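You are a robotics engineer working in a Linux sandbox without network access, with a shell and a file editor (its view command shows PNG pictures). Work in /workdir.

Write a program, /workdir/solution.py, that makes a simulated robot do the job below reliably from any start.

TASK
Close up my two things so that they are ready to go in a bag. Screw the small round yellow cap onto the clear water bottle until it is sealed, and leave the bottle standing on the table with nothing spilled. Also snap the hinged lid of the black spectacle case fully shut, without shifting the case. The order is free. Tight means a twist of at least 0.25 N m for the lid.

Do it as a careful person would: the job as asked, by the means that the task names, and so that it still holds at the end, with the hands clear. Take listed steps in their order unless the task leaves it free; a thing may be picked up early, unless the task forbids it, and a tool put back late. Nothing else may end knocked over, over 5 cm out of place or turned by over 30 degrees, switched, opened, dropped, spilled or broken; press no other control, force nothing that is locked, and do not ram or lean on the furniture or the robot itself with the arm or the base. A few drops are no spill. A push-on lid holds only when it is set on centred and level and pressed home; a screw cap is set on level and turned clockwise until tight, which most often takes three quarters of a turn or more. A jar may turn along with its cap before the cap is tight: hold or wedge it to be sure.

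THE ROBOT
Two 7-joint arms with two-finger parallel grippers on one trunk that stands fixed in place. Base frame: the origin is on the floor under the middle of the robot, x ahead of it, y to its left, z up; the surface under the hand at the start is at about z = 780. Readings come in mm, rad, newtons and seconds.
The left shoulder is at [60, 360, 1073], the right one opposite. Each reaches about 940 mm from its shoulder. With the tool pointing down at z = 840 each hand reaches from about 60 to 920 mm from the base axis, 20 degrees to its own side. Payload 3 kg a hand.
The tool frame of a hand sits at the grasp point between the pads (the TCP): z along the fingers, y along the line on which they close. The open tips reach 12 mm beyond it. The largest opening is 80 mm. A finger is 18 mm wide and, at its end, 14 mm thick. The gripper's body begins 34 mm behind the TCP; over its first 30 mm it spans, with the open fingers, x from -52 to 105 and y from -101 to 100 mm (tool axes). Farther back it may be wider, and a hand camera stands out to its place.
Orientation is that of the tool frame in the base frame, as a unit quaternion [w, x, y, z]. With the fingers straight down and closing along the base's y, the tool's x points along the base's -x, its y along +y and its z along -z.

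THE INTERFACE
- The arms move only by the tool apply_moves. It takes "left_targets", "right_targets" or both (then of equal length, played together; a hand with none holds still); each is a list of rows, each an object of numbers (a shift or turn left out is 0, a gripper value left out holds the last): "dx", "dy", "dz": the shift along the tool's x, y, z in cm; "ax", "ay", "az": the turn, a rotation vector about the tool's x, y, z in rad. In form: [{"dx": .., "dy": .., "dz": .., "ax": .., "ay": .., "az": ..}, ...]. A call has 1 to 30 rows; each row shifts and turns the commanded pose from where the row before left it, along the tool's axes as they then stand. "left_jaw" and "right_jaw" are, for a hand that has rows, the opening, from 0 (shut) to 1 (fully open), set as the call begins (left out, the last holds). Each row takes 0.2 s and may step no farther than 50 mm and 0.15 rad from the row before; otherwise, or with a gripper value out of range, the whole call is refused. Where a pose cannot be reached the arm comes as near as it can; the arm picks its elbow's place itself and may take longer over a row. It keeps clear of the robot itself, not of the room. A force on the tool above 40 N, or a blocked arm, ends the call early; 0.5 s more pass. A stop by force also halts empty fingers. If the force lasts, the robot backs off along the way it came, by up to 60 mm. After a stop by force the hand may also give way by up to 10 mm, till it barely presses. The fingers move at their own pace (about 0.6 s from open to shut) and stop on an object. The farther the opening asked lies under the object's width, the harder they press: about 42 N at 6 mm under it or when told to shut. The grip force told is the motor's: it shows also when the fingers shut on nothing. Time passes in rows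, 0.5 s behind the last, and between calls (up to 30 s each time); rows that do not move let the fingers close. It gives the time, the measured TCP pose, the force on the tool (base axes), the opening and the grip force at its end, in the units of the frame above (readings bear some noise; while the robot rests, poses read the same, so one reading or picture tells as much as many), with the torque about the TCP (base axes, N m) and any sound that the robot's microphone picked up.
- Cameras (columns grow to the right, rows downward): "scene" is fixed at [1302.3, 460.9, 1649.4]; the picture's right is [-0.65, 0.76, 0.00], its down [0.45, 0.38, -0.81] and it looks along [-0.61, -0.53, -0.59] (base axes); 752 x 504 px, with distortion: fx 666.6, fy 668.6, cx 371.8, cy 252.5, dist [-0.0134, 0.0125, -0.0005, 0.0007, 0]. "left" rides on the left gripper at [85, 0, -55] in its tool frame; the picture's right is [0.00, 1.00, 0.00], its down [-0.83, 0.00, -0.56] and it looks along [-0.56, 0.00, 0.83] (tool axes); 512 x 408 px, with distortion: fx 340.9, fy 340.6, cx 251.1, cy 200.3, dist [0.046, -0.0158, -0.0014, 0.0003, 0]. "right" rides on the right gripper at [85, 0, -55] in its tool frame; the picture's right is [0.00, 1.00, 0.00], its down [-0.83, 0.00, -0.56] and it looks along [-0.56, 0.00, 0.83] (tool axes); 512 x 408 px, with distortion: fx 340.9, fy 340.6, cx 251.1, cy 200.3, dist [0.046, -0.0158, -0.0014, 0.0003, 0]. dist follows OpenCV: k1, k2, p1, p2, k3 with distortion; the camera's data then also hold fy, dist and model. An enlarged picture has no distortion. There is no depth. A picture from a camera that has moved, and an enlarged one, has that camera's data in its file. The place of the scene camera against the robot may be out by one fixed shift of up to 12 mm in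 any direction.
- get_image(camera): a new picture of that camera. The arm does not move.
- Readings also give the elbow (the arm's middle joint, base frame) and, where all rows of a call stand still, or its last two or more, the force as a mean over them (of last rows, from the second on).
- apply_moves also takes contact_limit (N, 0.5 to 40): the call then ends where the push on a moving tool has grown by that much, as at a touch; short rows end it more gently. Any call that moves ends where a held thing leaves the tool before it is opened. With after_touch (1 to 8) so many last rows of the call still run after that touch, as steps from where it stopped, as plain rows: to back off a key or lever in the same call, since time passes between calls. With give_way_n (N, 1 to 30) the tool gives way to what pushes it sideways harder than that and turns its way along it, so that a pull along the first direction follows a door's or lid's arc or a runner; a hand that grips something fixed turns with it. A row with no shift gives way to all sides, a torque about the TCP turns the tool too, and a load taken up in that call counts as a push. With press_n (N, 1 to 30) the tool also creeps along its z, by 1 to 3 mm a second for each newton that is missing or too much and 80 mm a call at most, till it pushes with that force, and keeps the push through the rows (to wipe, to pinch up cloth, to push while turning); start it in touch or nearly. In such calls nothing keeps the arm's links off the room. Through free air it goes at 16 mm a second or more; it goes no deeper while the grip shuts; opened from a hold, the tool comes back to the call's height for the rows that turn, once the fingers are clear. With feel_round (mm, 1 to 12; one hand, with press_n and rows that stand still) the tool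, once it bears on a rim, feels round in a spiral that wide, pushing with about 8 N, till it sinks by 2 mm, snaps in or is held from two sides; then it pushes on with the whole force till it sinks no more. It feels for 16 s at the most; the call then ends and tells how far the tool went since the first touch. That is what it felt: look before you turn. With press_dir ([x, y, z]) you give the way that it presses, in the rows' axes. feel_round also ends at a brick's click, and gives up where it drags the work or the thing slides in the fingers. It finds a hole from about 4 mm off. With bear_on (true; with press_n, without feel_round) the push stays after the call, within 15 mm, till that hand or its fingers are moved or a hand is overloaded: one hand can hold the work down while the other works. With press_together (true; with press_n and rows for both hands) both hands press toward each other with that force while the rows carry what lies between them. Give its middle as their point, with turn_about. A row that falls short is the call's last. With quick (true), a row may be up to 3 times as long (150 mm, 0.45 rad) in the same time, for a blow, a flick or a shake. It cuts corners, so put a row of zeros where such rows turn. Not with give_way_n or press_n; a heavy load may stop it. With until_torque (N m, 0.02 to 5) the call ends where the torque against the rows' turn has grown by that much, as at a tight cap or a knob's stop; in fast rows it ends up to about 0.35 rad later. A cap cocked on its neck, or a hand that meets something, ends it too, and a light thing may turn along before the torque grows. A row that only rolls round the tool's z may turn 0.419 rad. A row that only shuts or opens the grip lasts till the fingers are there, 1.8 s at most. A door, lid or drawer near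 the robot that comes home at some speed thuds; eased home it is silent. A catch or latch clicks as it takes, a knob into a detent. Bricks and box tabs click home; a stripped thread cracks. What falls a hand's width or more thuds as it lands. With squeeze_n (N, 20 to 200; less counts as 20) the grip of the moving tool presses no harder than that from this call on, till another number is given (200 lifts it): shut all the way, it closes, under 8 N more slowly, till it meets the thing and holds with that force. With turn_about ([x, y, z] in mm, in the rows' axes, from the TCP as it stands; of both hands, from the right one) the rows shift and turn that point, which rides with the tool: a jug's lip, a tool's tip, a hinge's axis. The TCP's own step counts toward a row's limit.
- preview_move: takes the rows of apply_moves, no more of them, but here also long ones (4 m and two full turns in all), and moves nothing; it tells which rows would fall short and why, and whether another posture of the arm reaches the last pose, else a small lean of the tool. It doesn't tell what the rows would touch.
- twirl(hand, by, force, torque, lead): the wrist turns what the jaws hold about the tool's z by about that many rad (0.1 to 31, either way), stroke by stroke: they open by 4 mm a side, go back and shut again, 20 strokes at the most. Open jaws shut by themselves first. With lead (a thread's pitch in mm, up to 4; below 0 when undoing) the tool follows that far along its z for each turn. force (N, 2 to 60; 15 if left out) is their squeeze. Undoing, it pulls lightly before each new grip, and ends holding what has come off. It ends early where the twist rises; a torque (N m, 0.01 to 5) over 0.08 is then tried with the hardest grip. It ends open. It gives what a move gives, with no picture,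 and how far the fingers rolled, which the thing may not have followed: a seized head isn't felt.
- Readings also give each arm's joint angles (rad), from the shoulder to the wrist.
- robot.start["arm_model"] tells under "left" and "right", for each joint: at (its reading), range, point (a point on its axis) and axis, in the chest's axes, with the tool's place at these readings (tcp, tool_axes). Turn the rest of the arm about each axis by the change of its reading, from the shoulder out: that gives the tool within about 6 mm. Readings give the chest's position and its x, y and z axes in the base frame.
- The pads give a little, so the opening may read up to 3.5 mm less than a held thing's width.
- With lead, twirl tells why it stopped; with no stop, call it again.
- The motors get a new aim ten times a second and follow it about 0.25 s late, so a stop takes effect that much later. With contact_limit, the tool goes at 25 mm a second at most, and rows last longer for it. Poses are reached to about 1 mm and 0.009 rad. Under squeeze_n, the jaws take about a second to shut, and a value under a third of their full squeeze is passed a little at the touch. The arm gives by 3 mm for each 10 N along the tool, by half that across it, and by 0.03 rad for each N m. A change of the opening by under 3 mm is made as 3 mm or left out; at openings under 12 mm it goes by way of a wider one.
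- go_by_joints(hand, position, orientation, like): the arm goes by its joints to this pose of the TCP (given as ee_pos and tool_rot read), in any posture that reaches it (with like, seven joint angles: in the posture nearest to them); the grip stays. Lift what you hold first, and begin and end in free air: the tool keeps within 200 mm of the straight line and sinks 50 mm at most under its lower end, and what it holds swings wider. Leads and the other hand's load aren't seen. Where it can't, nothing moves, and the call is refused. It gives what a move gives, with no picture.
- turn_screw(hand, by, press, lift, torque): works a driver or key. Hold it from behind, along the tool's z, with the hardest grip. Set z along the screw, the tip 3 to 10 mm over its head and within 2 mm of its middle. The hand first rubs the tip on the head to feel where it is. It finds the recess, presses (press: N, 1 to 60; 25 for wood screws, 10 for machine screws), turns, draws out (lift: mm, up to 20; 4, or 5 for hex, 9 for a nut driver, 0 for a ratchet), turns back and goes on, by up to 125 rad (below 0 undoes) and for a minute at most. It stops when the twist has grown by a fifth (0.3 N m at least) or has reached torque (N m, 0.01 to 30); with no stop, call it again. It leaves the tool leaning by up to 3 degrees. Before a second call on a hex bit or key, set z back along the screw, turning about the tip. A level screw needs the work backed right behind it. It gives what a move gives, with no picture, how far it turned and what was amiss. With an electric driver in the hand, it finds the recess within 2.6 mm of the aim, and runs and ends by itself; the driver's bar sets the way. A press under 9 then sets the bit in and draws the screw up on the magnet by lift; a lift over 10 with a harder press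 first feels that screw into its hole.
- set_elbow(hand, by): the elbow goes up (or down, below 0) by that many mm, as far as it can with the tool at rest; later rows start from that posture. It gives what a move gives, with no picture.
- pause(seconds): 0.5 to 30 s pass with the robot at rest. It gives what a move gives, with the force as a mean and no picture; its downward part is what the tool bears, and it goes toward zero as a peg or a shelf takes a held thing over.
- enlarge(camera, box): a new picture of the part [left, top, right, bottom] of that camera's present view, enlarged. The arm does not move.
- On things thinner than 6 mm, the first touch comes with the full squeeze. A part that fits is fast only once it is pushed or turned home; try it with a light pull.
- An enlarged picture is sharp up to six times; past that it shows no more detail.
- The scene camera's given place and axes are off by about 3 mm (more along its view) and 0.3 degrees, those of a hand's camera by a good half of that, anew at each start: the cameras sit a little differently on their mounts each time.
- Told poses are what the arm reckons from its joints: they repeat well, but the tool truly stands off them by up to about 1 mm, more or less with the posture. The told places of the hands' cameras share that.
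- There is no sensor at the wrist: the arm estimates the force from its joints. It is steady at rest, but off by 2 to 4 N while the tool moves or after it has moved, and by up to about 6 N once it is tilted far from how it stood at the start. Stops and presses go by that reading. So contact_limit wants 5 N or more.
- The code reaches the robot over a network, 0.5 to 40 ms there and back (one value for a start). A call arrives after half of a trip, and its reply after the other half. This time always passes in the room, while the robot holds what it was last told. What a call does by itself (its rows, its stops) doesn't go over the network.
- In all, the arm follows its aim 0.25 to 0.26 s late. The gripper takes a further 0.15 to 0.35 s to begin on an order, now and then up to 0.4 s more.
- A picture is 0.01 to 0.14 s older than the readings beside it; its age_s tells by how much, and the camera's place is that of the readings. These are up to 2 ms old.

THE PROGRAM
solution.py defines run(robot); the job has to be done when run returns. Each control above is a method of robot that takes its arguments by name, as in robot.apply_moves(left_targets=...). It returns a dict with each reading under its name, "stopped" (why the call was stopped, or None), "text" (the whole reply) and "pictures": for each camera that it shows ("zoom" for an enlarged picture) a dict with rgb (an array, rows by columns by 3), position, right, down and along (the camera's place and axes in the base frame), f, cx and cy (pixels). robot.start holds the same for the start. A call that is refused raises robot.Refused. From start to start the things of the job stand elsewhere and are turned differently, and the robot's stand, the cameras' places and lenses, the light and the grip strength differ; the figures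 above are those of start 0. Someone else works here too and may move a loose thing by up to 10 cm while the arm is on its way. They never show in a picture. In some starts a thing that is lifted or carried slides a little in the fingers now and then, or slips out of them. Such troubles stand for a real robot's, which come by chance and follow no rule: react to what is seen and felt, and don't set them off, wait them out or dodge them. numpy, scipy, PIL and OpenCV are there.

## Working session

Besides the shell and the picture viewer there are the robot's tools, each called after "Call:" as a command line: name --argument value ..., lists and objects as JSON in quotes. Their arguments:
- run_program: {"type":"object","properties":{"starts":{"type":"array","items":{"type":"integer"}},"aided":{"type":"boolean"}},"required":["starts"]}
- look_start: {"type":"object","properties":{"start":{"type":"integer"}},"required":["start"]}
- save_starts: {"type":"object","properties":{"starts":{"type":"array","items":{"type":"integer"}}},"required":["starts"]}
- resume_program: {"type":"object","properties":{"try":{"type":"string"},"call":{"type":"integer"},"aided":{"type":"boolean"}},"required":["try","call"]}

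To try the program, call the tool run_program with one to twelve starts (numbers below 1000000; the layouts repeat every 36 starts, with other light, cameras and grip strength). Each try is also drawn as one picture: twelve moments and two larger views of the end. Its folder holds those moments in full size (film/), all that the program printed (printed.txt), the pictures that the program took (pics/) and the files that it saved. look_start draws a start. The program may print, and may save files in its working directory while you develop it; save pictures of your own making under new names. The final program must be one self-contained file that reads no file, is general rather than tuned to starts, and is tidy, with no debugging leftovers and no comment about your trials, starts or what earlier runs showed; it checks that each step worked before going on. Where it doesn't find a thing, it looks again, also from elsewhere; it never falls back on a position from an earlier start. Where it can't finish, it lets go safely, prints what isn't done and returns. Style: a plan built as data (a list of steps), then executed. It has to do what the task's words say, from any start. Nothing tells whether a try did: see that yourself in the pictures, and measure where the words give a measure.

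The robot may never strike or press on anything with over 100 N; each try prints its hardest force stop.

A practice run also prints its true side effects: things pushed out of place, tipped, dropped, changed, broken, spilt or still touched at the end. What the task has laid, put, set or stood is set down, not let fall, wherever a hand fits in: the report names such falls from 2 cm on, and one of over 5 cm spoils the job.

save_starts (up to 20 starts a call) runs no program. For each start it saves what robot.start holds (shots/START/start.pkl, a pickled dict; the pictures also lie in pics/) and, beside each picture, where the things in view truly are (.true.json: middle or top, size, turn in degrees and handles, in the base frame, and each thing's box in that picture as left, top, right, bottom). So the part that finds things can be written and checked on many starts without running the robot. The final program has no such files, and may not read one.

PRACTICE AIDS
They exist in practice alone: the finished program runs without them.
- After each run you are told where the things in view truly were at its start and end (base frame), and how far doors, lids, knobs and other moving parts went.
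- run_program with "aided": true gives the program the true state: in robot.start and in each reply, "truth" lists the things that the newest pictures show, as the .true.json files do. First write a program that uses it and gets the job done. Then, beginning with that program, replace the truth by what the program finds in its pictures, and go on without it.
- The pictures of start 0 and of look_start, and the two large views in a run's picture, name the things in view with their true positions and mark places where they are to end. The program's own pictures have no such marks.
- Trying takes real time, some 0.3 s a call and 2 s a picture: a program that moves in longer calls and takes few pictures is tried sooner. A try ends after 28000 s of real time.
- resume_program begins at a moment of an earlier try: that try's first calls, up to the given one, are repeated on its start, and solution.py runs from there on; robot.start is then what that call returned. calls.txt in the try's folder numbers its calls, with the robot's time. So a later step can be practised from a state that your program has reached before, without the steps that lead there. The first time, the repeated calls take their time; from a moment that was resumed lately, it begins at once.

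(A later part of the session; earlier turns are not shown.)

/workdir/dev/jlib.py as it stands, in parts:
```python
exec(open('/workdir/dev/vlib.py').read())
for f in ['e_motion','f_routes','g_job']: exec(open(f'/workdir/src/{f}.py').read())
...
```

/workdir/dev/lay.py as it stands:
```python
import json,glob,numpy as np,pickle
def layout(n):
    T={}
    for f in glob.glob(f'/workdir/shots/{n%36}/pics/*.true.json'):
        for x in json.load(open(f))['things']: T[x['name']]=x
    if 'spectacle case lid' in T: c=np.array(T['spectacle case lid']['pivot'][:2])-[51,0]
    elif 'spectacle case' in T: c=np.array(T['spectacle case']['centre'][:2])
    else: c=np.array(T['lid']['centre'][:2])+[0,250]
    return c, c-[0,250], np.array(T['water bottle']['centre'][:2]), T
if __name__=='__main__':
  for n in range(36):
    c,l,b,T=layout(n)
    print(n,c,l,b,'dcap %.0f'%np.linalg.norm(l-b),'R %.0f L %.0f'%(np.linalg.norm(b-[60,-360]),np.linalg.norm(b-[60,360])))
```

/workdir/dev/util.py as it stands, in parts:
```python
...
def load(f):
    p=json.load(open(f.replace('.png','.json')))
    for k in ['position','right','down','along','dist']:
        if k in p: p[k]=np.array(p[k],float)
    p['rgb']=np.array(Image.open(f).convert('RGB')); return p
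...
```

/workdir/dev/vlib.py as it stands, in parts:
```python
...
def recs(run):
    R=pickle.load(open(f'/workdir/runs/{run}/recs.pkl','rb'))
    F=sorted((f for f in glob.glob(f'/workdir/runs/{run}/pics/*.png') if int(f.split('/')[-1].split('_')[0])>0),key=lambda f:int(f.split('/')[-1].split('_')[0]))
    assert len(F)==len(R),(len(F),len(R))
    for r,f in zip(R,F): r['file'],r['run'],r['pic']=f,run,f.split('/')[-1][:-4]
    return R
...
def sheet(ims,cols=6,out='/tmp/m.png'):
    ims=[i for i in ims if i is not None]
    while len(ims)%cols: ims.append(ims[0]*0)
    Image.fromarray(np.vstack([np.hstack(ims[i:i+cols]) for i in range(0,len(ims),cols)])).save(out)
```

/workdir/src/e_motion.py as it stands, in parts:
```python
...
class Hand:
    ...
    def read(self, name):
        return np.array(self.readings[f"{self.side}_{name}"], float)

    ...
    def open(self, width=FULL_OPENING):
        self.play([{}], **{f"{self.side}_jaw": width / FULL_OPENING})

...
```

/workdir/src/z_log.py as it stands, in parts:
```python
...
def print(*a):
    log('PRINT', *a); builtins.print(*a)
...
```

```bash
cd /workdir; sed -n 301,600p src/g_job.py; cat src/z_log.py; cat dev/x_capdata.py
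```

```text
        for least, (hand, path) in itertools.product((AMPLE, ENOUGH + 2), ways):
            if self.workable(path[-1], least):
                return self.carry(hand, path)
        if ways and apart(self.bottle, ways[0][1][-1]) > 60:
            self.carry(*ways[0])
        raise Setback("the bottle doesn't stand at a fitting place")

    def put_back(self):
        def score(cost, room):
            away = self.desk.distance(self.home)
            return np.where(np.isfinite(cost) & (away < 45), 10 * away + 8 * np.maximum(0, BOTTLE_RADIUS + 14 - room), np.inf)
        if apart(self.bottle, self.home) > 20:
            self.survey()
            way = None if self.bottle is None else next(self.carries(score), None)
            if way is None:
                raise Setback("there is no way to carry the bottle back")
            self.carry(*way)
        self.home = None

    # ------------------------------------------------------------ the case

    def hand_for_case(self):
        hand = self.case_hand(self.bottle, SLIGHT + 2)
        if hand is None:
            raise Setback("neither hand has a way to the case")
        self.park(self.other(hand))
        return hand

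    def swing_lid(self):
        """Pinches the upright lid and brings it forward; pushing it there would slide the case."""
        hand, place = self.hand_for_case(), None

        def routes():
            return swing_routes(self.case, place or self.case)
        for _ in range(2):
            hand.open(64)
            poses = self.come_near(hand, "case", routes, ("bottle",), case=False)
            place = place or self.case
            hand.move(poses[2:3], step=15)
            if not 1.5 < hand.grip(30) < 16:
                raise Setback("the fingers missed the lid's wall")
            hand.move(poses[3:-2], step=6, turn=0.06)
            hand.open(52)
            hand.move(poses[-2:], step=25)
            self.park(hand)
            self.case = place._replace(angle=55 * DEG)
            self.require("case")
            if self.case.angle > LID_LOW:
                raise Setback("the lid didn't come along")
            if not 4.5 < apart(self.case, place) < 25:
                break

    def press_lid(self):
        """Presses the lid down with the fingertips, ever harder until its catch clicks."""
        hand = self.hand_for_case()
        hand.open(0)
        poses = self.come_near(hand, "case", lambda: press_routes(hand.arm, self.case), ("bottle",), case=False)
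        hand.heard = ""
        hand.move(poses[2:3], step=15)
        hand.attempt(poses[3:], step=8)
        for force in (8, 18, 30):
            hand.play([{}] * 6, press_n=force, press_dir=hand.downward)
            if "click" in hand.heard:
                break
        self.snapped = hand.pose[0][2] < poses[-1][0][2] + 3
        self.leave(hand)
        hand.open()
        self.park(hand)
        self.case = self.case._replace(angle=0.0)
        self.require("case")
        if not self.case_shut:
            raise Setback("the lid didn't stay down")

    # ------------------------------------------------------------ the cap and the bottle

    def grip_cap(self, hand, routes):
        """Closes the fingers on the cap where it lies; returns the poses of the route taken."""
        hand.open(CAP_OPENING)
        poses = self.come_over(hand, "cap", routes, ("case",))
        hand.move(poses[:2])
        before = self.cap
        self.require("cap")
        if apart(self.cap, before) > 10 or self.cap.axes[:, 2] @ before.axes[:, 2] < math.cos(15 * DEG):
            raise Setback("the cap doesn't lie as it did")
        poses[2] = cap_grip(self.cap, poses[2][1])
        hand.move([backed(poses[2], 25), poses[2]], step=15)
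        if abs(hand.grip(25) - 2 * CAP_RADIUS) > 4.5:
            raise Setback("the fingers missed the cap")
        return poses

    def right_cap(self):
        """Turns the cap on the desk, a quarter turn at a time, until its top is up."""
        for _ in range(4):
            hand, spots = self.best_tumble(self.bottle, SLIGHT + 2) or (None, None)
            if hand is None:
                raise Setback("neither hand has room to turn the cap over")
            self.park(self.other(hand))
            poses = self.grip_cap(hand, lambda: tumble_routes(hand.arm, self.cap, spots, self.things(self.bottle)))
            hand.move(poses[3:-3], step=20, turn=0.15)
            hand.attempt(poses[-3:-2], step=4, contact_limit=7)
            hand.open(CAP_OPENING)
            hand.move(poses[-2:], step=25)
            self.cap = None
            self.require("cap")
            self.park(hand)
            if not self.cap_overturned:
                return
        raise Setback("the cap still doesn't lie top up")

    def hold_bottle(self):
        hold, planned_for = self.best_hold(self.bottle, SLIGHT + 2), self.bottle
        if hold is None:
            raise Setback("the hands have no room at the bottle")
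        hand = hold.hand

        def routes():
            if apart(self.bottle, planned_for) > 15:
                raise Setback("the bottle has been moved")
            return [hold_route(self.bottle, hold.R)]
        self.park(self.other(hand))
        hand.open()
        self.come_near(hand, "bottle", routes, ("case", "cap"), [hold.posture])
        hand.move([hold_grip(self.bottle, hold.R)], step=15)
        widths, force = SOFT_HOLD
        for width in widths:
            hand.grip(20, width)
            if hand.read("grip_force") > force:
                self.holder = hand
                return
            hand.open(74)
        raise Setback("the fingers missed the bottle")

    def lift_cap_off(self):
        """Takes a cap that sits badly off the bottle and lays it on the desk."""
        hand = self.other(self.holder)
        spots = self.desk.spots(hand.arm, self.bottle, self.things(self.bottle))

        def routes():
            if not self.capped:
                raise Setback("the cap is no longer on the bottle")
            return lift_off_routes(self.cap, spots)
        hand.open(CAP_OPENING)
        poses = self.come_over(hand, "bottle", routes, ())
        hand.move(poses[:3], step=15)
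        if self.vain_turns:
            hand.twirl(-10.0)
        self.cap, self.cap_in_hand, self.way_down, self.vain_turns = None, np.zeros(3), poses[-3:], 0
        self.lay_cap_down()
        self.require("cap", "bottle")
        if self.capped or self.cap_overturned:
            raise Setback("the cap didn't come to lie top up on the desk")

    def take_cap(self):
        hand = self.other(self.holder)

        def routes():
            if self.cap_overturned:
                raise Setback("the cap doesn't lie top up")
            return cap_routes(hand.arm, self.cap, self.bottle, self.things(self.bottle))
        poses = self.grip_cap(hand, routes)
        held = fit([self.eyes.look(hand)], LYING_CAP._replace(side=1), [*self.cap[:2], 0, 0], (5, 2, 1.5))
        if held.quality < 0.6:
            raise Setback("the cap is not to be seen between the fingers")
        self.cap_in_hand = (Cap.lying(*held.values).centre - hand.pose[0]) @ hand.pose[1]
        self.cap, self.way_down = None, poses[:3]
        R = poses[-1][1]
        hand.move([*poses[3:-1], self.cap_pose(self.bottle, 12, R), self.cap_pose(self.bottle, 3, R)], step=45, turn=0.15)

    def cap_pose(self, place, gap, R):
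        """The pose that brings the held cap to this place, with that gap over the bottle's rim."""
        return point(place, CAP_ON_RIM + gap) - R @ self.cap_in_hand, R

    def seat_cap(self):
        """Centres the cap over the mouth by eye, and presses it onto the neck."""
        hand = self.other(self.holder)
        view, R = self.eyes.look(hand), hand.aim[1]
        middle = hand.pose[0] + R @ self.cap_in_hand
        drop = sag(view, middle - CAP_HEIGHT / 2 * UP)
        if drop is None or drop > 10:
            raise Setback("the cap no longer sits in the fingers")
        if drop > 1.5:
            self.cap_in_hand = self.cap_in_hand - drop * UP @ R
        ring = fit([self.eyes.closer(view, point(self.bottle, MOUTH))], RING, self.bottle, (5, 2, 1.5))
        if ring.quality < 0.6 or ring.seen < 0.25:
            raise Setback("the bottle's neck is not to be seen under the cap")
        self.bottle = ring.values
        hand.move([self.cap_pose(middle, 3, R), self.cap_pose(self.bottle, 2.5, R), self.cap_pose(self.bottle, 1, R)], step=6)
        low_enough = self.cap_pose(self.bottle, CAP_SEATED + 2 - CAP_ON_RIM, R)[0][2]
        hand.play([{}] * 8, press_n=8, press_dir=hand.downward)
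        if hand.pose[0][2] > low_enough:
            hand.play([{}] * 3, press_n=10, press_dir=hand.downward, feel_round=5)
        if hand.pose[0][2] > low_enough:
            raise Setback("the cap didn't go down over the neck")
        hand.open(CAP_OPENING)
        self.cap_in_hand = None
        self.leave(hand)
        self.require("bottle")
        self.seated = self.capped and self.cap.tilt == 0 and self.cap.z < CAP_SEATED + 3
        if not self.seated:
            raise Setback("the cap didn't stay level on the neck")

    def screw_cap(self):
        """Turns the cap until the twist rises, and sees that it has come all the way down."""
        hand = self.other(self.holder)
        hand.open(CAP_OPENING)
        poses = self.come_over(hand, "bottle", lambda: [screw_route(hand.arm, self.bottle)], ())
        self.seated = self.capped and self.cap.tilt == 0
        if not self.seated:
            raise Setback("the cap no longer sits level on the neck")
        hand.move([poses[0], (self.cap.centre + OVER_CAP * UP, poses[0][1])], step=20)
        firm = any(hand.twirl(8.0, torque=twist) for twist in TWISTS)
        self.leave(hand)
        self.require("bottle")
        self.tightened = firm and self.capped and self.cap.tilt == 0 and self.cap.z < CAP_TIGHT + 1.5
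        if not self.tightened:
            self.vain_turns += 1
            self.seated = self.vain_turns < 2
            raise Setback("the cap didn't come down tight")

    def let_go(self):
        for hand in (self.other(self.holder), self.holder):
            hand.open()
            self.leave(hand)
            self.park(hand)
        self.holder = None

    def check(self):
        self.survey()
        if self.undone():
            raise Setback("; ".join(self.undone()))


# A step: what it does, the part of the job that it serves, when it is due, and the method that does it.
Step = namedtuple("Step", "words part due act")

PLAN = [
    Step("find the things", "looking", lambda job: not job.surveyed, Job.survey),
    Step("make room to work", "room", lambda job: job.bottle is not None, Job.make_room),
    Step("bring the lid forward", "case", lambda job: job.case_to_do and job.case.angle > LID_LOW, Job.swing_lid),
    Step("snap the lid shut", "case", lambda job: job.case_to_do, Job.press_lid),
    Step("turn the cap top up", "cap", lambda job: job.bottle_to_do and job.cap_overturned, Job.right_cap),
    Step("make room for the bottle", "room", lambda job: job.bottle_to_do, Job.make_room),
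    Step("hold the bottle", "bottle", lambda job: job.bottle_to_do, Job.hold_bottle),
    Step("lift the cap off", "bottle", lambda job: job.holder and job.capped and not job.seated, Job.lift_cap_off),
    Step("bring the cap", "bottle", lambda job: job.holder and not job.capped, Job.take_cap),
    Step("set the cap on the neck", "bottle", lambda job: job.cap_in_hand is not None, Job.seat_cap),
    Step("screw the cap tight", "bottle", lambda job: job.holder and not job.sealed, Job.screw_cap),
    Step("let go of the bottle", "bottle", lambda job: job.holder, Job.let_go),
    Step("put the bottle back", "return", lambda job: job.home is not None and job.bottle is not None, Job.put_back),
    Step("check the result", "checking", lambda job: True, Job.check),
]


def run(robot):
    """Works through the plan; after a setback, lets go, looks afresh and takes up what is still due."""
    job = Job(robot)
    while job.tries["looking"] > 0:
        try:
            for step in PLAN:
                if job.tries[step.part] > 0 and step.due(job):
                    step.act(job)
            break
        except Setback as setback:
            print(f"Could not {step.words}: {setback}.")
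            job.tries[step.part] -= 1
            job.withdraw()
    print("Not done: " + "; ".join(job.undone()) + "." if job.undone() else "The bottle is sealed and the case is shut.")
# ---------------------------------------------------------------- DEV
import builtins, pickle
np.set_printoptions(precision=1, suppress=True, linewidth=200)
_log = open('log.txt', 'w')
def log(*a):
    _log.write(' '.join(str(x) for x in a) + '\n'); _log.flush()
def print(*a):
    log('PRINT', *a); builtins.print(*a)
def things(reply):
    t = reply.get('truth') or []
    return {x['name']: x for x in (t.get('things', []) if isinstance(t, dict) else t)}
def extra(reply):
    return [l for l in reply['text'].split('\n') if l and not l.startswith(('left_', 'right_', 'chest', 'right joints', 'left joints', 'time_s'))]
_sag = sag
def sag(*a):
    r = _sag(*a); log('     sag', r if r is None else round(r, 1)); return r
_shading = shading
def shading(*a):
    r = _shading(*a); log('     shading', round(r, 2)); return r
_call = Hand.call
def _logged(self, name, **kw):
    try: r = _call(self, name, **kw)
    except Setback as e:
        log('  !!', e); raise
    log('  %6.1f' % r['time_s'], self.side[0], name, {k: (len(v) if 'targets' in k else v) for k, v in kw.items() if k not in ('position', 'orientation', 'like', 'hand')},
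        'tcp', self.pose[0], 'w', self.width, 'g', self.read('grip_force'), 'F', self.read('ft_force'), 'q', np.round(self.posture, 2).tolist(), *extra(r))
    return r
Hand.call = _logged
import time as _time, traceback
def _truth(reply):
    T = things(reply); o = []
    for n, k in (('water bottle', 'B'), ('lid', 'cap'), ('spectacle case', 'case'), ('spectacle case lid', 'L')):
        if n in T: o.append('%s %s' % (k, [T[n][a] for a in ('centre', 'yaw', 'tilt', 'now') if a in T[n]]))
    return ' '.join(o)
_look = Job.look
def _l(self, *a):
    t = _time.process_time(); r = _look(self, *a)
    log('  LOOK', a, 'missing', r[1], 'case', self.case and np.array(self.case) / [1, 1, DEG, DEG], 'bottle', self.bottle, 'cap', self.cap and np.array(self.cap) / [1, 1, 1, DEG, DEG], 'cpu %.1f' % (_time.process_time() - t))
    return r
Job.look = _l
_elook = Eyes.look
def _el(self, hand):
    r = self.robot.get_image(camera=hand.side)
    if r.get('truth'): log('     truth', hand.side[0], _truth(r))
    return self.develop(hand, r['pictures'][hand.side])
Eyes.look = _el
def _wrap(step):
    def act(job):
        log('STEP', step.words); _now[0] = step.words; t = _time.process_time()
        try: step.act(job)
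        finally: log('  cpu %.1f' % (_time.process_time() - t))
    return step._replace(act=act)
PLAN = [_wrap(s) for s in PLAN]

class _Proxy:
    def __init__(self, robot):
        self._r, self.n, self.start, self.Refused = robot, 0, robot.start, robot.Refused
        self.recs, self.T = [], {}
    def __getattr__(self, name):
        def call(**kw):
            self.n += 1
            r = getattr(self._r, name)(**kw)
            if r.get('truth'): self.T.update(things(r))
            if name in ('get_image', 'enlarge'):
                self.recs.append(dict(n=self.n, name=name, cam=kw['camera'], step=_now[0], truth={k: self.T[k] for k in ('water bottle', 'lid', 'spectacle case', 'spectacle case lid') if k in self.T},
                                      fresh=list(things(r)), hands={h.side: (h.pose, h.width, h.posture) for h in _job[0].hands} if _job else None))
                pickle.dump(self.recs, open('recs.pkl', 'wb'))
            return r
        return call
_job, _now = [], ['']
_init = Job.__init__
def _i(self, robot):
    _init(self, _Proxy(robot)); _job.append(self)
Job.__init__ = _i
def _shots(job, hand, axis, rng):
    _now[0] = 'lab %f %f %f %f %f' % (*axis, job.cap.x, job.cap.y)
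    job.park(*job.hands)
    for h in job.hands:
        v = job.eyes.look(h)
        if v.shows(cap_solids(job.cap)[0]) > 0.5: job.eyes.closer(v, job.cap.centre)
    n = 0
    for k in range(30):
        R = tool(rng.uniform(-3.14, 3.14), rng.choice([0, 0, -25, 20, 45]) * DEG, math.pi)
        grip = cap_grip(job.cap, R)
        p = plan(hand.arm, [Route(0, way_in(grip))], job.obstacles(hand), ENOUGH, now=hand.posture)
        if not p or not fingers_fit(grip, job.things(job.bottle)): continue
        hand.swing(p.route.poses[0], p.posture)
        v = job.eyes.look(hand)
        if v.shows(cap_solids(job.cap)[0]) > 0.5: job.eyes.closer(v, job.cap.centre)
        hand.move(p.route.poses[1:2], step=48)
        job.eyes.closer(job.eyes.look(hand), job.cap.centre)
        hand.move(p.route.poses[:1], step=48)
        n += 1
        if n == (3 if abs(axis[2]) < .5 else 1): break
    _now[0] = ''
    job.park(hand)
def run(robot):
    job = Job(robot); job.survey(); rng = np.random.default_rng(int(job.cap.y * 100) % 1000)
    hand = job.nearest_first(job.cap)[0]; hand.open(CAP_OPENING)
    true = UP.copy(); _shots(job, hand, true, rng)
    real_find = job.eyes.find_cap
    def pretend(*a):
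        c = real_find(*a)
        if c and c.axes[:, 2] @ true > 0: c = c._replace(yaw=c.yaw + math.pi, tilt=math.pi - c.tilt)
        return c
    job.eyes.find_cap = pretend; job.require('cap'); job.cap = pretend([job.eyes.look(hand)], [], None)
    for k in range(5):
        try:
            best = job.best_tumble(job.bottle, SLIGHT + 2)
            if not best: print('no tumble'); break
            hand, spots = best
            poses = job.grip_cap(hand, lambda: tumble_routes(hand.arm, job.cap, spots, job.things(job.bottle)))
            hand.move(poses[3:-3], step=20, turn=0.15)
            hand.attempt(poses[-3:-2], step=4, contact_limit=7)
            hand.open(CAP_OPENING); hand.move(poses[-2:], step=25)
            true = poses[-1][1] @ poses[2][1].T @ true
            job.cap = None; job.require('cap')
            true = -job.cap.axes[:, 2]
            print('now', np.round(true, 2))
            _shots(job, hand, true, rng)
            if true[2] < -0.9: break
        except Setback as e:
            print('setback', e); job.withdraw(); job.survey()
```

```bash
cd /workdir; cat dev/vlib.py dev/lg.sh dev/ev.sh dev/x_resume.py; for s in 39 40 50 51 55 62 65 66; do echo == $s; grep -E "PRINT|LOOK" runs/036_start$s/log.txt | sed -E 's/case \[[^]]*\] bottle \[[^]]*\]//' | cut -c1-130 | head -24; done
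```

```text
import sys,pickle,time,json,glob; sys.path.insert(0,'/workdir/dev')
from lay import layout
from util import load
from PIL import Image
for f in ['a_head','b_geom','c_kin','d_vision']: exec(open(f'/workdir/src/{f}.py').read())
np.set_printoptions(precision=1, suppress=True, linewidth=200)
def draw(view,solids,im=None,k=2,col=(0,255,0)):
    if im is None: im=cv2.resize(np.clip(view.rgb*(0.6+0.4*view.clear[...,None]),0,255).astype(np.uint8),None,fx=k,fy=k,interpolation=cv2.INTER_CUBIC)
    at,n,l=outline(view,solids)
    for p,w in zip(at,l):
        if w>0: cv2.circle(im,(int((p[0]+.5)*k),int((p[1]+.5)*k)),1,col,-1)
    return im
def start_views(n,cal=True):
    s=pickle.load(open(f'/workdir/shots/{n}/start.pkl','rb')); V=[];E=[]
    for h in ('left','right'):
        pose=(np.array(s[h+'_ee_pos']),Rotation.from_quat(np.roll(s[h+'_tool_rot'],-1)).as_matrix())
        p=s['pictures'][h]; g=white_balance(p); e=mount_error(View(p,g),pose,s[h+'_width']); E.append(e)
        V.append(View(p,g,pose[1]@e*cal,finger_screens(pose,80)))
    return V,E
def runview(run,name,side=None,width=80):
    side=side or name.split('_')[1]
    d=f'/workdir/runs/{run}/pics/'
    f0=glob.glob(d+f'000_{side}.png') or sorted(glob.glob(d+f'*_{side}.png'))
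    g=white_balance(load(f0[0])); p=load(d+name+'.png')
    scr=[]
    if 'zoom' not in name:
        A=np.array([p['right'],p['down'],p['along']]).T; C=np.array([[0,1,0],unit([-.83,0,-.56]),unit([-.56,0,.83])]).T
        R=A@C.T; scr=finger_screens((p['position']-R@[85,0,-55],R),width)
    return View(p,g,0,scr)
CAMROT=np.array([[0,1,0],unit([-.83,0,-.56]),unit([-.56,0,.83])]).T
_mounts={}
def toolpose(p):
    R=np.array([p['right'],p['down'],p['along']]).T@CAMROT.T
    return (p['position']-R@[85,0,-55],R)
def mount(run,side):
    if (run,side) not in _mounts:
        p=load(f'/workdir/runs/{run}/pics/000_{side}.png'); g=white_balance(p)
        _mounts[run,side]=mount_error(View(p,g),toolpose(p),80.1),g
    return _mounts[run,side]
def calview(run,name,side=None,width=None,cal=1):
    d=f'/workdir/runs/{run}/pics/'; p=load(d+name+'.png'); parent=p
    if 'zoom' in name:
        k=int(name[:3])
        for f in sorted(glob.glob(d+'*_left.png')+glob.glob(d+'*_right.png'),reverse=True):
            if int(f.split('/')[-1][:3])<k:
                q=json.load(open(f.replace('.png','.json')))
                if np.linalg.norm(np.array(q['position'])-p['position'])<1.5: parent=load(f); side=f.split('_')[-1][:-4]; break
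    else: side=name.split('_')[1]
    e,g=mount(run,side); pose=toolpose(parent)
    v=View(p,g,pose[1]@e*cal,finger_screens(pose,width) if width else []); v.pose=pose; v.side=side
    return v
def recs(run):
    R=pickle.load(open(f'/workdir/runs/{run}/recs.pkl','rb'))
    F=sorted((f for f in glob.glob(f'/workdir/runs/{run}/pics/*.png') if int(f.split('/')[-1].split('_')[0])>0),key=lambda f:int(f.split('/')[-1].split('_')[0]))
    assert len(F)==len(R),(len(F),len(R))
    for r,f in zip(R,F): r['file'],r['run'],r['pic']=f,run,f.split('/')[-1][:-4]
    return R
def recview(r,screens=True):
    e,g=mount(r['run'],r['cam']); pose,width,_=r['hands'][r['cam']]
    return View(load(r['file']),g,pose[1]@e,finger_screens(pose,width) if screens else [])
def crop(r,c,size=36,px_out=200,txt='',solids=None):
    p=load(r['file']); v=recview(r); c=np.array(c,float); px=v.project(c); h=size*v.scale(c)
    if not(0<px[0]<512 and 0<px[1]<408): return None
    k=px_out/(2*h); M=np.array([[k,0,px_out/2-k*px[0]],[0,k,px_out/2-k*px[1]]])
    im=cv2.warpAffine(p['rgb'],M,(px_out,px_out),flags=cv2.INTER_CUBIC)
    if solids:
        at,n,l=outline(v,solids,40)
        for q in at: cv2.circle(im,tuple(np.round(M@[*q,1]).astype(int).tolist()),1,(0,255,0),-1)
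    cv2.putText(im,r['run'][-2:]+' '+r['pic']+' '+txt,(2,12),0,.4,(255,0,255)); return im
def sheet(ims,cols=6,out='/tmp/m.png'):
    ims=[i for i in ims if i is not None]
    while len(ims)%cols: ims.append(ims[0]*0)
    Image.fromarray(np.vstack([np.hstack(ims[i:i+cols]) for i in range(0,len(ims),cols)])).save(out)
#!/bin/bash
# lg.sh run 'pattern' nlines
grep -m1 -A${3:-30} "$2" /workdir/runs/$1/log.txt | grep -v "truth r" | sed -e "s/'left_targets'/rows/; s/'right_targets'/rows/; s/ q \[[^]]*\]//; s/'press_dir': \[[^]]*\]//; s/apply_moves/mv/; s/  */ /g" | cut -c1-${4:-230}
#!/bin/bash
# ev.sh run [pattern] : key events
grep -v "truth r" /workdir/runs/$1/log.txt | grep -E "${2:-squeeze|twirl|PRINT|heard|feel|sag}" | sed -e "s/'left_targets'/rows/; s/'right_targets'/rows/; s/ q \[[^]]*\]//; s/'press_dir': \[[^]]*\]//; s/apply_moves/mv/; s/  */ /g; s/ cpu.*//; s/ F \[[^]]*\]//; s/{[^}]*}//" | cut -c1-${3:-170} | awk '/^ sag/{printf "%s", $0; s=1; next} {if(s)print ""; s=0; print}'
def resumed(robot):
    s = robot.start; s.setdefault('pictures', {})
    for side in ('left', 'right'): s['pictures'][side] = robot.get_image(camera=side)['pictures'][side]
    return Job(robot)
== 39
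  LOOK ('bottle', 'case', 'cap') missing []  cap [ 556.8 -152.1  786.5    4.1    0. ] cpu 1.7
  LOOK ('cap',) missing []  cap [ 556.8 -152.1  786.5  184.1  180. ] cpu 0.5
  LOOK ('cap', 'case') missing []  cap [ 556.6 -149.8  786.5  186.1  180. ] cpu 1.2
  LOOK ('cap',) missing []  cap [ 556.2 -151.   786.5  193.8  180. ] cpu 0.4
  LOOK ('cap',) missing []  cap [ 556.  -149.1  796.   513.1   90. ] cpu 0.4
PRINT now [ 0.9 -0.5 -0. ]
  LOOK ('cap', 'case') missing []  cap [ 559.1 -151.9  796.   150.3   90. ] cpu 1.6
  LOOK ('cap',) missing []  cap [ 557.8 -152.6  796.   510.1   90. ] cpu 0.4
  LOOK ('cap',) missing []  cap [ 554.6 -145.9  786.5  363.4    0. ] cpu 0.4
PRINT now [-0. -0. -1.]
== 40
  LOOK ('bottle', 'case', 'cap') missing []  cap [ 737.9 -217.4  786.5   -1.5    0. ] cpu 1.8
  LOOK ('cap',) missing []  cap [ 737.9 -217.4  786.5  178.5  180. ] cpu 0.5
  LOOK ('cap', 'case') missing []  cap [ 738.9 -215.7  786.5  176.7  180. ] cpu 0.5
  LOOK ('cap',) missing []  cap [ 738.3 -215.6  786.5  193.8  180. ] cpu 0.4
  LOOK ('cap',) missing []  cap [ 743.9 -245.   786.5  175.   180. ] cpu 0.5
PRINT now [ 0. -0.  1.]
  LOOK ('cap', 'case') missing []  cap [ 743.6 -240.9  786.5  186.8  180. ] cpu 0.5
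  LOOK ('cap',) missing []  cap [ 743.9 -241.4  786.5  188.6  180. ] cpu 0.4
  LOOK ('cap',) missing []  cap [ 722.2 -284.   796.   116.1   90. ] cpu 0.4
PRINT now [ 0.4 -0.9 -0. ]
  LOOK ('cap', 'case') missing []  cap [ 722.6 -281.1  796.   476.7   90. ] cpu 0.5
  LOOK ('cap',) missing []  cap [ 722.5 -281.3  796.   116.8   90. ] cpu 0.6
  LOOK ('cap',) missing []  cap [ 723.4 -287.6  786.5   -7.5    0. ] cpu 0.4
PRINT now [-0. -0. -1.]
== 50
  LOOK ('bottle', 'case', 'cap') missing []  cap [688.8 -97.7 786.5  10.6   0. ] cpu 1.8
  LOOK ('cap',) missing []  cap [688.8 -97.7 786.5 190.6 180. ] cpu 0.5
  LOOK ('cap', 'case') missing []  cap [691.2 -98.8 786.5 167.3 180. ] cpu 0.6
  LOOK ('cap',) missing []  cap [690.1 -99.1 786.5 174.5 180. ] cpu 0.4
  LOOK ('cap',) missing []  cap [679.7 -76.6 786.5 178.  180. ] cpu 0.4
PRINT now [ 0. -0.  1.]
  LOOK ('cap', 'case') missing []  cap [678.6 -73.3 786.5 175.3 180. ] cpu 0.5
  LOOK ('cap',) missing []  cap [679.8 -72.9 786.5 190.  180. ] cpu 0.4
  LOOK ('cap',) missing []  cap [ 672.3 -120.7  786.5  185.7  180. ] cpu 0.4
PRINT now [0. 0. 1.]
  LOOK ('cap', 'case') missing []  cap [ 665.4 -109.8  796.   498.1   90. ] cpu 0.5
  LOOK ('cap', 'case') missing []  cap [ 665.6 -110.2  796.   318.    90. ] cpu 0.5
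  LOOK ('cap', 'case') missing []  cap [ 672.3 -120.9  786.5  185.4  180. ] cpu 0.4
PRINT setback the right hand has no way to the cap
  LOOK ('bottle', 'case', 'cap') missing []  cap [ 666.  -109.2  796.   138.7   90. ] cpu 0.6
  LOOK ('cap', 'case') missing []  cap [ 665.9 -110.1  796.   318.    90. ] cpu 0.5
  LOOK ('cap', 'case') missing []  cap [ 672.3 -120.9  786.5  188.1  180. ] cpu 0.4
  LOOK ('cap', 'case') missing []  cap [ 665.6 -109.6  796.   318.    90. ] cpu 0.5
PRINT setback the right hand has no way to the cap
  LOOK ('bottle', 'case', 'cap') missing []  cap [ 665.6 -109.6  796.   498.    90. ] cpu 0.6
  LOOK ('cap', 'case') missing []  cap [ 665.7 -110.1  796.   318.    90. ] cpu 0.5
  LOOK ('cap', 'case') missing []  cap [ 672.3 -120.9  786.5  185.2  180. ] cpu 0.4
  LOOK ('cap', 'case') missing []  cap [ 665.5 -109.5  796.   498.1   90. ] cpu 0.5
PRINT setback the right hand has no way to the cap
== 51
  LOOK ('bottle', 'case', 'cap') missing []  cap [ 687.9 -150.1  786.5  -11.1    0. ] cpu 2.0
  LOOK ('cap',) missing []  cap [ 687.9 -150.1  786.5  168.9  180. ] cpu 0.5
  LOOK ('cap', 'case') missing []  cap [ 688.9 -151.   786.5  177.2  180. ] cpu 0.5
  LOOK ('cap',) missing []  cap [ 689.6 -150.7  786.5  200.2  180. ] cpu 0.4
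  LOOK ('cap',) missing []  cap [ 718.2 -160.7  786.5  180.8  180. ] cpu 0.4
PRINT now [0. 0. 1.]
  LOOK ('cap', 'case') missing []  cap [ 718.2 -160.7  786.5  180.8  180. ] cpu 0.5
  LOOK ('cap',) missing []  cap [ 715.7 -160.6  786.5  178.8  180. ] cpu 0.4
  LOOK ('cap',) missing []  cap [ 747.8 -194.1  786.5  176.4  180. ] cpu 0.4
PRINT now [ 0. -0.  1.]
  LOOK ('cap', 'case') missing []  cap [ 747.2 -194.7  786.5  175.7  180. ] cpu 0.5
  LOOK ('cap',) missing []  cap [ 747.8 -194.7  786.5  189.1  180. ] cpu 0.4
  LOOK ('cap',) missing []  cap [ 752.4 -186.4  796.   266.    90. ] cpu 0.4
PRINT now [ 0.1  1.  -0. ]
  LOOK ('cap', 'case') missing []  cap [ 751.4 -191.7  796.   268.2   90. ] cpu 0.5
  LOOK ('cap',) missing []  cap [ 752.2 -192.   796.   268.1   90. ] cpu 0.4
  LOOK ('cap',) missing []  cap [ 740.2 -194.9  786.5   -1.7    0. ] cpu 0.5
PRINT now [-0. -0. -1.]
== 55
  LOOK ('bottle', 'case', 'cap') missing []  cap [ 686.8 -164.5  786.5    5.3    0. ] cpu 1.8
  LOOK ('cap',) missing []  cap [ 686.8 -164.5  786.5  185.3  180. ] cpu 0.5
  LOOK ('cap', 'case') missing []  cap [ 690.3 -163.3  786.5  189.8  180. ] cpu 0.5
  LOOK ('cap',) missing []  cap [ 690.3 -163.3  786.5  187.9  180. ] cpu 0.4
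  LOOK ('cap',) missing []  cap [ 701.5 -166.9  786.5  181.8  180. ] cpu 0.4
PRINT now [0. 0. 1.]
  LOOK ('cap', 'case') missing []  cap [ 696.8 -156.3  796.   317.    90. ] cpu 0.5
  LOOK ('cap', 'case') missing []  cap [ 696.8 -156.3  796.   497.    90. ] cpu 1.1
  LOOK ('cap', 'case') missing []  cap [ 697.7 -157.2  796.   497.1   90. ] cpu 0.6
  LOOK ('cap',) missing []  cap [ 697.6 -156.8  796.   497.3   90. ] cpu 0.7
  LOOK ('cap',) missing []  cap [ 700.  -171.6  786.5  192.8  180. ] cpu 0.4
PRINT now [0. 0. 1.]
  LOOK ('cap', 'case') missing []  cap [ 699.8 -167.8  786.5  180.4  180. ] cpu 0.5
  LOOK ('cap',) missing []  cap [ 699.9 -167.5  786.5  176.8  180. ] cpu 0.4
  LOOK ('cap',) missing []  cap [ 700.4 -175.8  786.5  185.9  180. ] cpu 0.4
PRINT now [0. 0. 1.]
  LOOK ('cap', 'case') missing []  cap [ 695.7 -165.3  796.   299.4   90. ] cpu 0.5
  LOOK ('cap',) missing []  cap [ 696.1 -165.4  796.   119.3   90. ] cpu 0.4
PRINT setback the cap doesn't lie as it did
  LOOK ('bottle', 'case', 'cap') missing []  cap [ 696.1 -165.4  796.   299.3   90. ] cpu 0.6
  LOOK ('cap', 'case') missing []  cap [ 695.9 -165.3  796.   299.3   90. ] cpu 0.5
  LOOK ('cap',) missing []  cap [ 696.2 -165.6  796.   119.4   90. ] cpu 0.4
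PRINT setback the cap doesn't lie as it did
  LOOK ('bottle', 'case', 'cap') missing []  cap [ 696.2 -165.6  796.   299.4   90. ] cpu 0.6
== 62
  LOOK ('bottle', 'case', 'cap') missing []  cap [ 656.7 -100.1  786.5   -2.5    0. ] cpu 1.7
  LOOK ('cap',) missing []  cap [ 656.7 -100.1  786.5  177.5  180. ] cpu 0.5
  LOOK ('cap', 'case') missing []  cap [652.4 -99.  786.5 175.1 180. ] cpu 0.5
  LOOK ('cap',) missing []  cap [ 652.3 -100.2  786.5  186.7  180. ] cpu 0.5
  LOOK ('cap',) missing []  cap [ 658.7 -101.3  796.   505.    90. ] cpu 0.3
PRINT now [ 0.8 -0.6 -0. ]
  LOOK ('cap', 'case') missing []  cap [656.8 -98.1 796.  143.5  90. ] cpu 0.6
  LOOK ('cap',) missing []  cap [656.6 -99.2 796.  143.6  90. ] cpu 0.7
  LOOK ('cap',) missing []  cap [ 664.1 -102.8  786.5  369.4    0. ] cpu 0.4
PRINT now [-0. -0. -1.]
== 65
  LOOK ('bottle', 'case', 'cap') missing []  cap [ 539.  -117.1  786.5   -7.3    0. ] cpu 1.8
  LOOK ('cap',) missing []  cap [ 539.  -117.1  786.5  172.7  180. ] cpu 0.5
  LOOK ('cap', 'case') missing []  cap [ 539.2 -116.3  786.5  190.6  180. ] cpu 0.5
  LOOK ('cap',) missing []  cap [ 539.5 -116.1  786.5  184.4  180. ] cpu 0.4
  LOOK ('cap',) missing []  cap [ 557.  -139.9  786.5  189.6  180. ] cpu 0.4
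PRINT now [0. 0. 1.]
  LOOK ('cap', 'case') missing []  cap [ 559.1 -136.7  786.5  173.6  180. ] cpu 0.5
  LOOK ('cap',) missing []  cap [ 559.4 -136.9  786.5  183.   180. ] cpu 0.4
  LOOK ('cap',) missing []  cap [ 559.3 -154.3  786.5  180.6  180. ] cpu 0.4
PRINT now [0. 0. 1.]
  LOOK ('cap', 'case') missing []  cap [ 557.8 -142.7  796.   478.2   90. ] cpu 0.5
  LOOK ('cap',) missing []  cap [ 557.8 -142.5  796.   298.3   90. ] cpu 0.8
PRINT setback the cap doesn't lie as it did
  LOOK ('bottle', 'case', 'cap') missing []  cap [ 557.8 -142.5  796.   478.3   90. ] cpu 0.6
  LOOK ('cap', 'case') missing []  cap [ 557.7 -142.9  796.   478.2   90. ] cpu 0.5
  LOOK ('cap',) missing []  cap [ 557.8 -142.5  796.   298.3   90. ] cpu 0.9
PRINT setback the cap doesn't lie as it did
  LOOK ('bottle', 'case', 'cap') missing []  cap [ 557.8 -142.5  796.   478.3   90. ] cpu 0.6
  LOOK ('cap', 'case') missing []  cap [ 557.9 -142.8  796.   478.3   90. ] cpu 0.5
  LOOK ('cap',) missing []  cap [ 558.  -142.8  796.   298.3   90. ] cpu 0.9
PRINT setback the cap doesn't lie as it did
  LOOK ('bottle', 'case', 'cap') missing []  cap [ 558.  -142.8  796.   478.3   90. ] cpu 0.6
== 66
  LOOK ('bottle', 'case', 'cap') missing []  cap [598.8 -50.3 786.5   9.9   0. ] cpu 2.0
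  LOOK ('cap',) missing []  cap [598.8 -50.3 786.5 189.9 180. ] cpu 0.5
  LOOK ('cap', 'case') missing []  cap [600.6 -50.5 786.5 177.1 180. ] cpu 0.4
  LOOK ('cap',) missing []  cap [600.2 -50.4 786.5 180.2 180. ] cpu 0.4
  LOOK ('cap',) missing []  cap [622.6 -30.1 786.5 182.9 180. ] cpu 0.4
PRINT now [0. 0. 1.]
  LOOK ('cap', 'case') missing []  cap [622.6 -30.1 786.5 182.9 180. ] cpu 0.5
  LOOK ('cap',) missing []  cap [619.2 -27.5 786.5 176.8 180. ] cpu 0.4
  LOOK ('cap',) missing []  cap [624.9 -33.2 796.  -29.4  90. ] cpu 0.5
PRINT now [-0.9  0.5 -0. ]
  LOOK ('cap', 'case') missing []  cap [624.9 -33.2 796.  -29.4  90. ] cpu 0.4
  LOOK ('cap',) missing []  cap [626.2 -32.8 796.  358.2  90. ] cpu 0.4
PRINT setback the cap doesn't lie as it did
  LOOK ('bottle', 'case', 'cap') missing []  cap [626.2 -32.8 796.  358.2  90. ] cpu 0.6
  LOOK ('cap', 'case') missing []  cap [625.6 -31.6 796.  330.4  90. ] cpu 0.5
  LOOK ('cap', 'case') missing []  cap [625.6 -31.6 796.  330.4  90. ] cpu 0.4
  LOOK ('cap',) missing []  cap [625.4 -32.6 796.   -4.1  90. ] cpu 0.4
PRINT setback the cap doesn't lie as it did
  LOOK ('bottle', 'case', 'cap') missing []  cap [625.4 -32.6 796.   -4.1  90. ] cpu 0.6
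  LOOK ('cap', 'case') missing []  cap [625.8 -31.8 796.  -29.5  90. ] cpu 0.5
  LOOK ('cap', 'case') missing []  cap [625.8 -31.8 796.  -29.5  90. ] cpu 0.4
  LOOK ('cap',) missing []  cap [625.3 -32.5 796.   -2.9  90. ] cpu 0.4
PRINT setback the cap doesn't lie as it did
  LOOK ('bottle', 'case', 'cap') missing []  cap [625.3 -32.5 796.   -2.9  90. ] cpu 0.6
```

```bash
cd /workdir; cat > /tmp/a.py <<'E'
exec(open('/workdir/dev/vlib.py').read())
ims=[]
for s in (50,55,65,66):
    R=recs(f'036_start{s}')
    Z=[r for r in R if r['name']=='enlarge']
    print(s,len(R),len(Z))
    k=0
    for r in Z[8:]:
        p=load(r['file']); 
        if (p['rgb'][...,2].astype(int)<p['rgb'][...,1]*0.45).mean()<0.01: continue
        im=cv2.resize(p['rgb'][54:354,106:406],(130,130)); cv2.putText(im,f"{s} {r['pic'][:3]} {r['step'][:3]}",(2,12),0,.4,(255,0,255)); ims.append(im); k+=1
        if k==24: break
    while len(ims)%12: ims.append(ims[0]*0)
sheet(ims,12)
E
OMP_NUM_THREADS=1 python3 /tmp/a.py
```

```text
50 90 37
55 95 40
65 91 44
66 94 39
```

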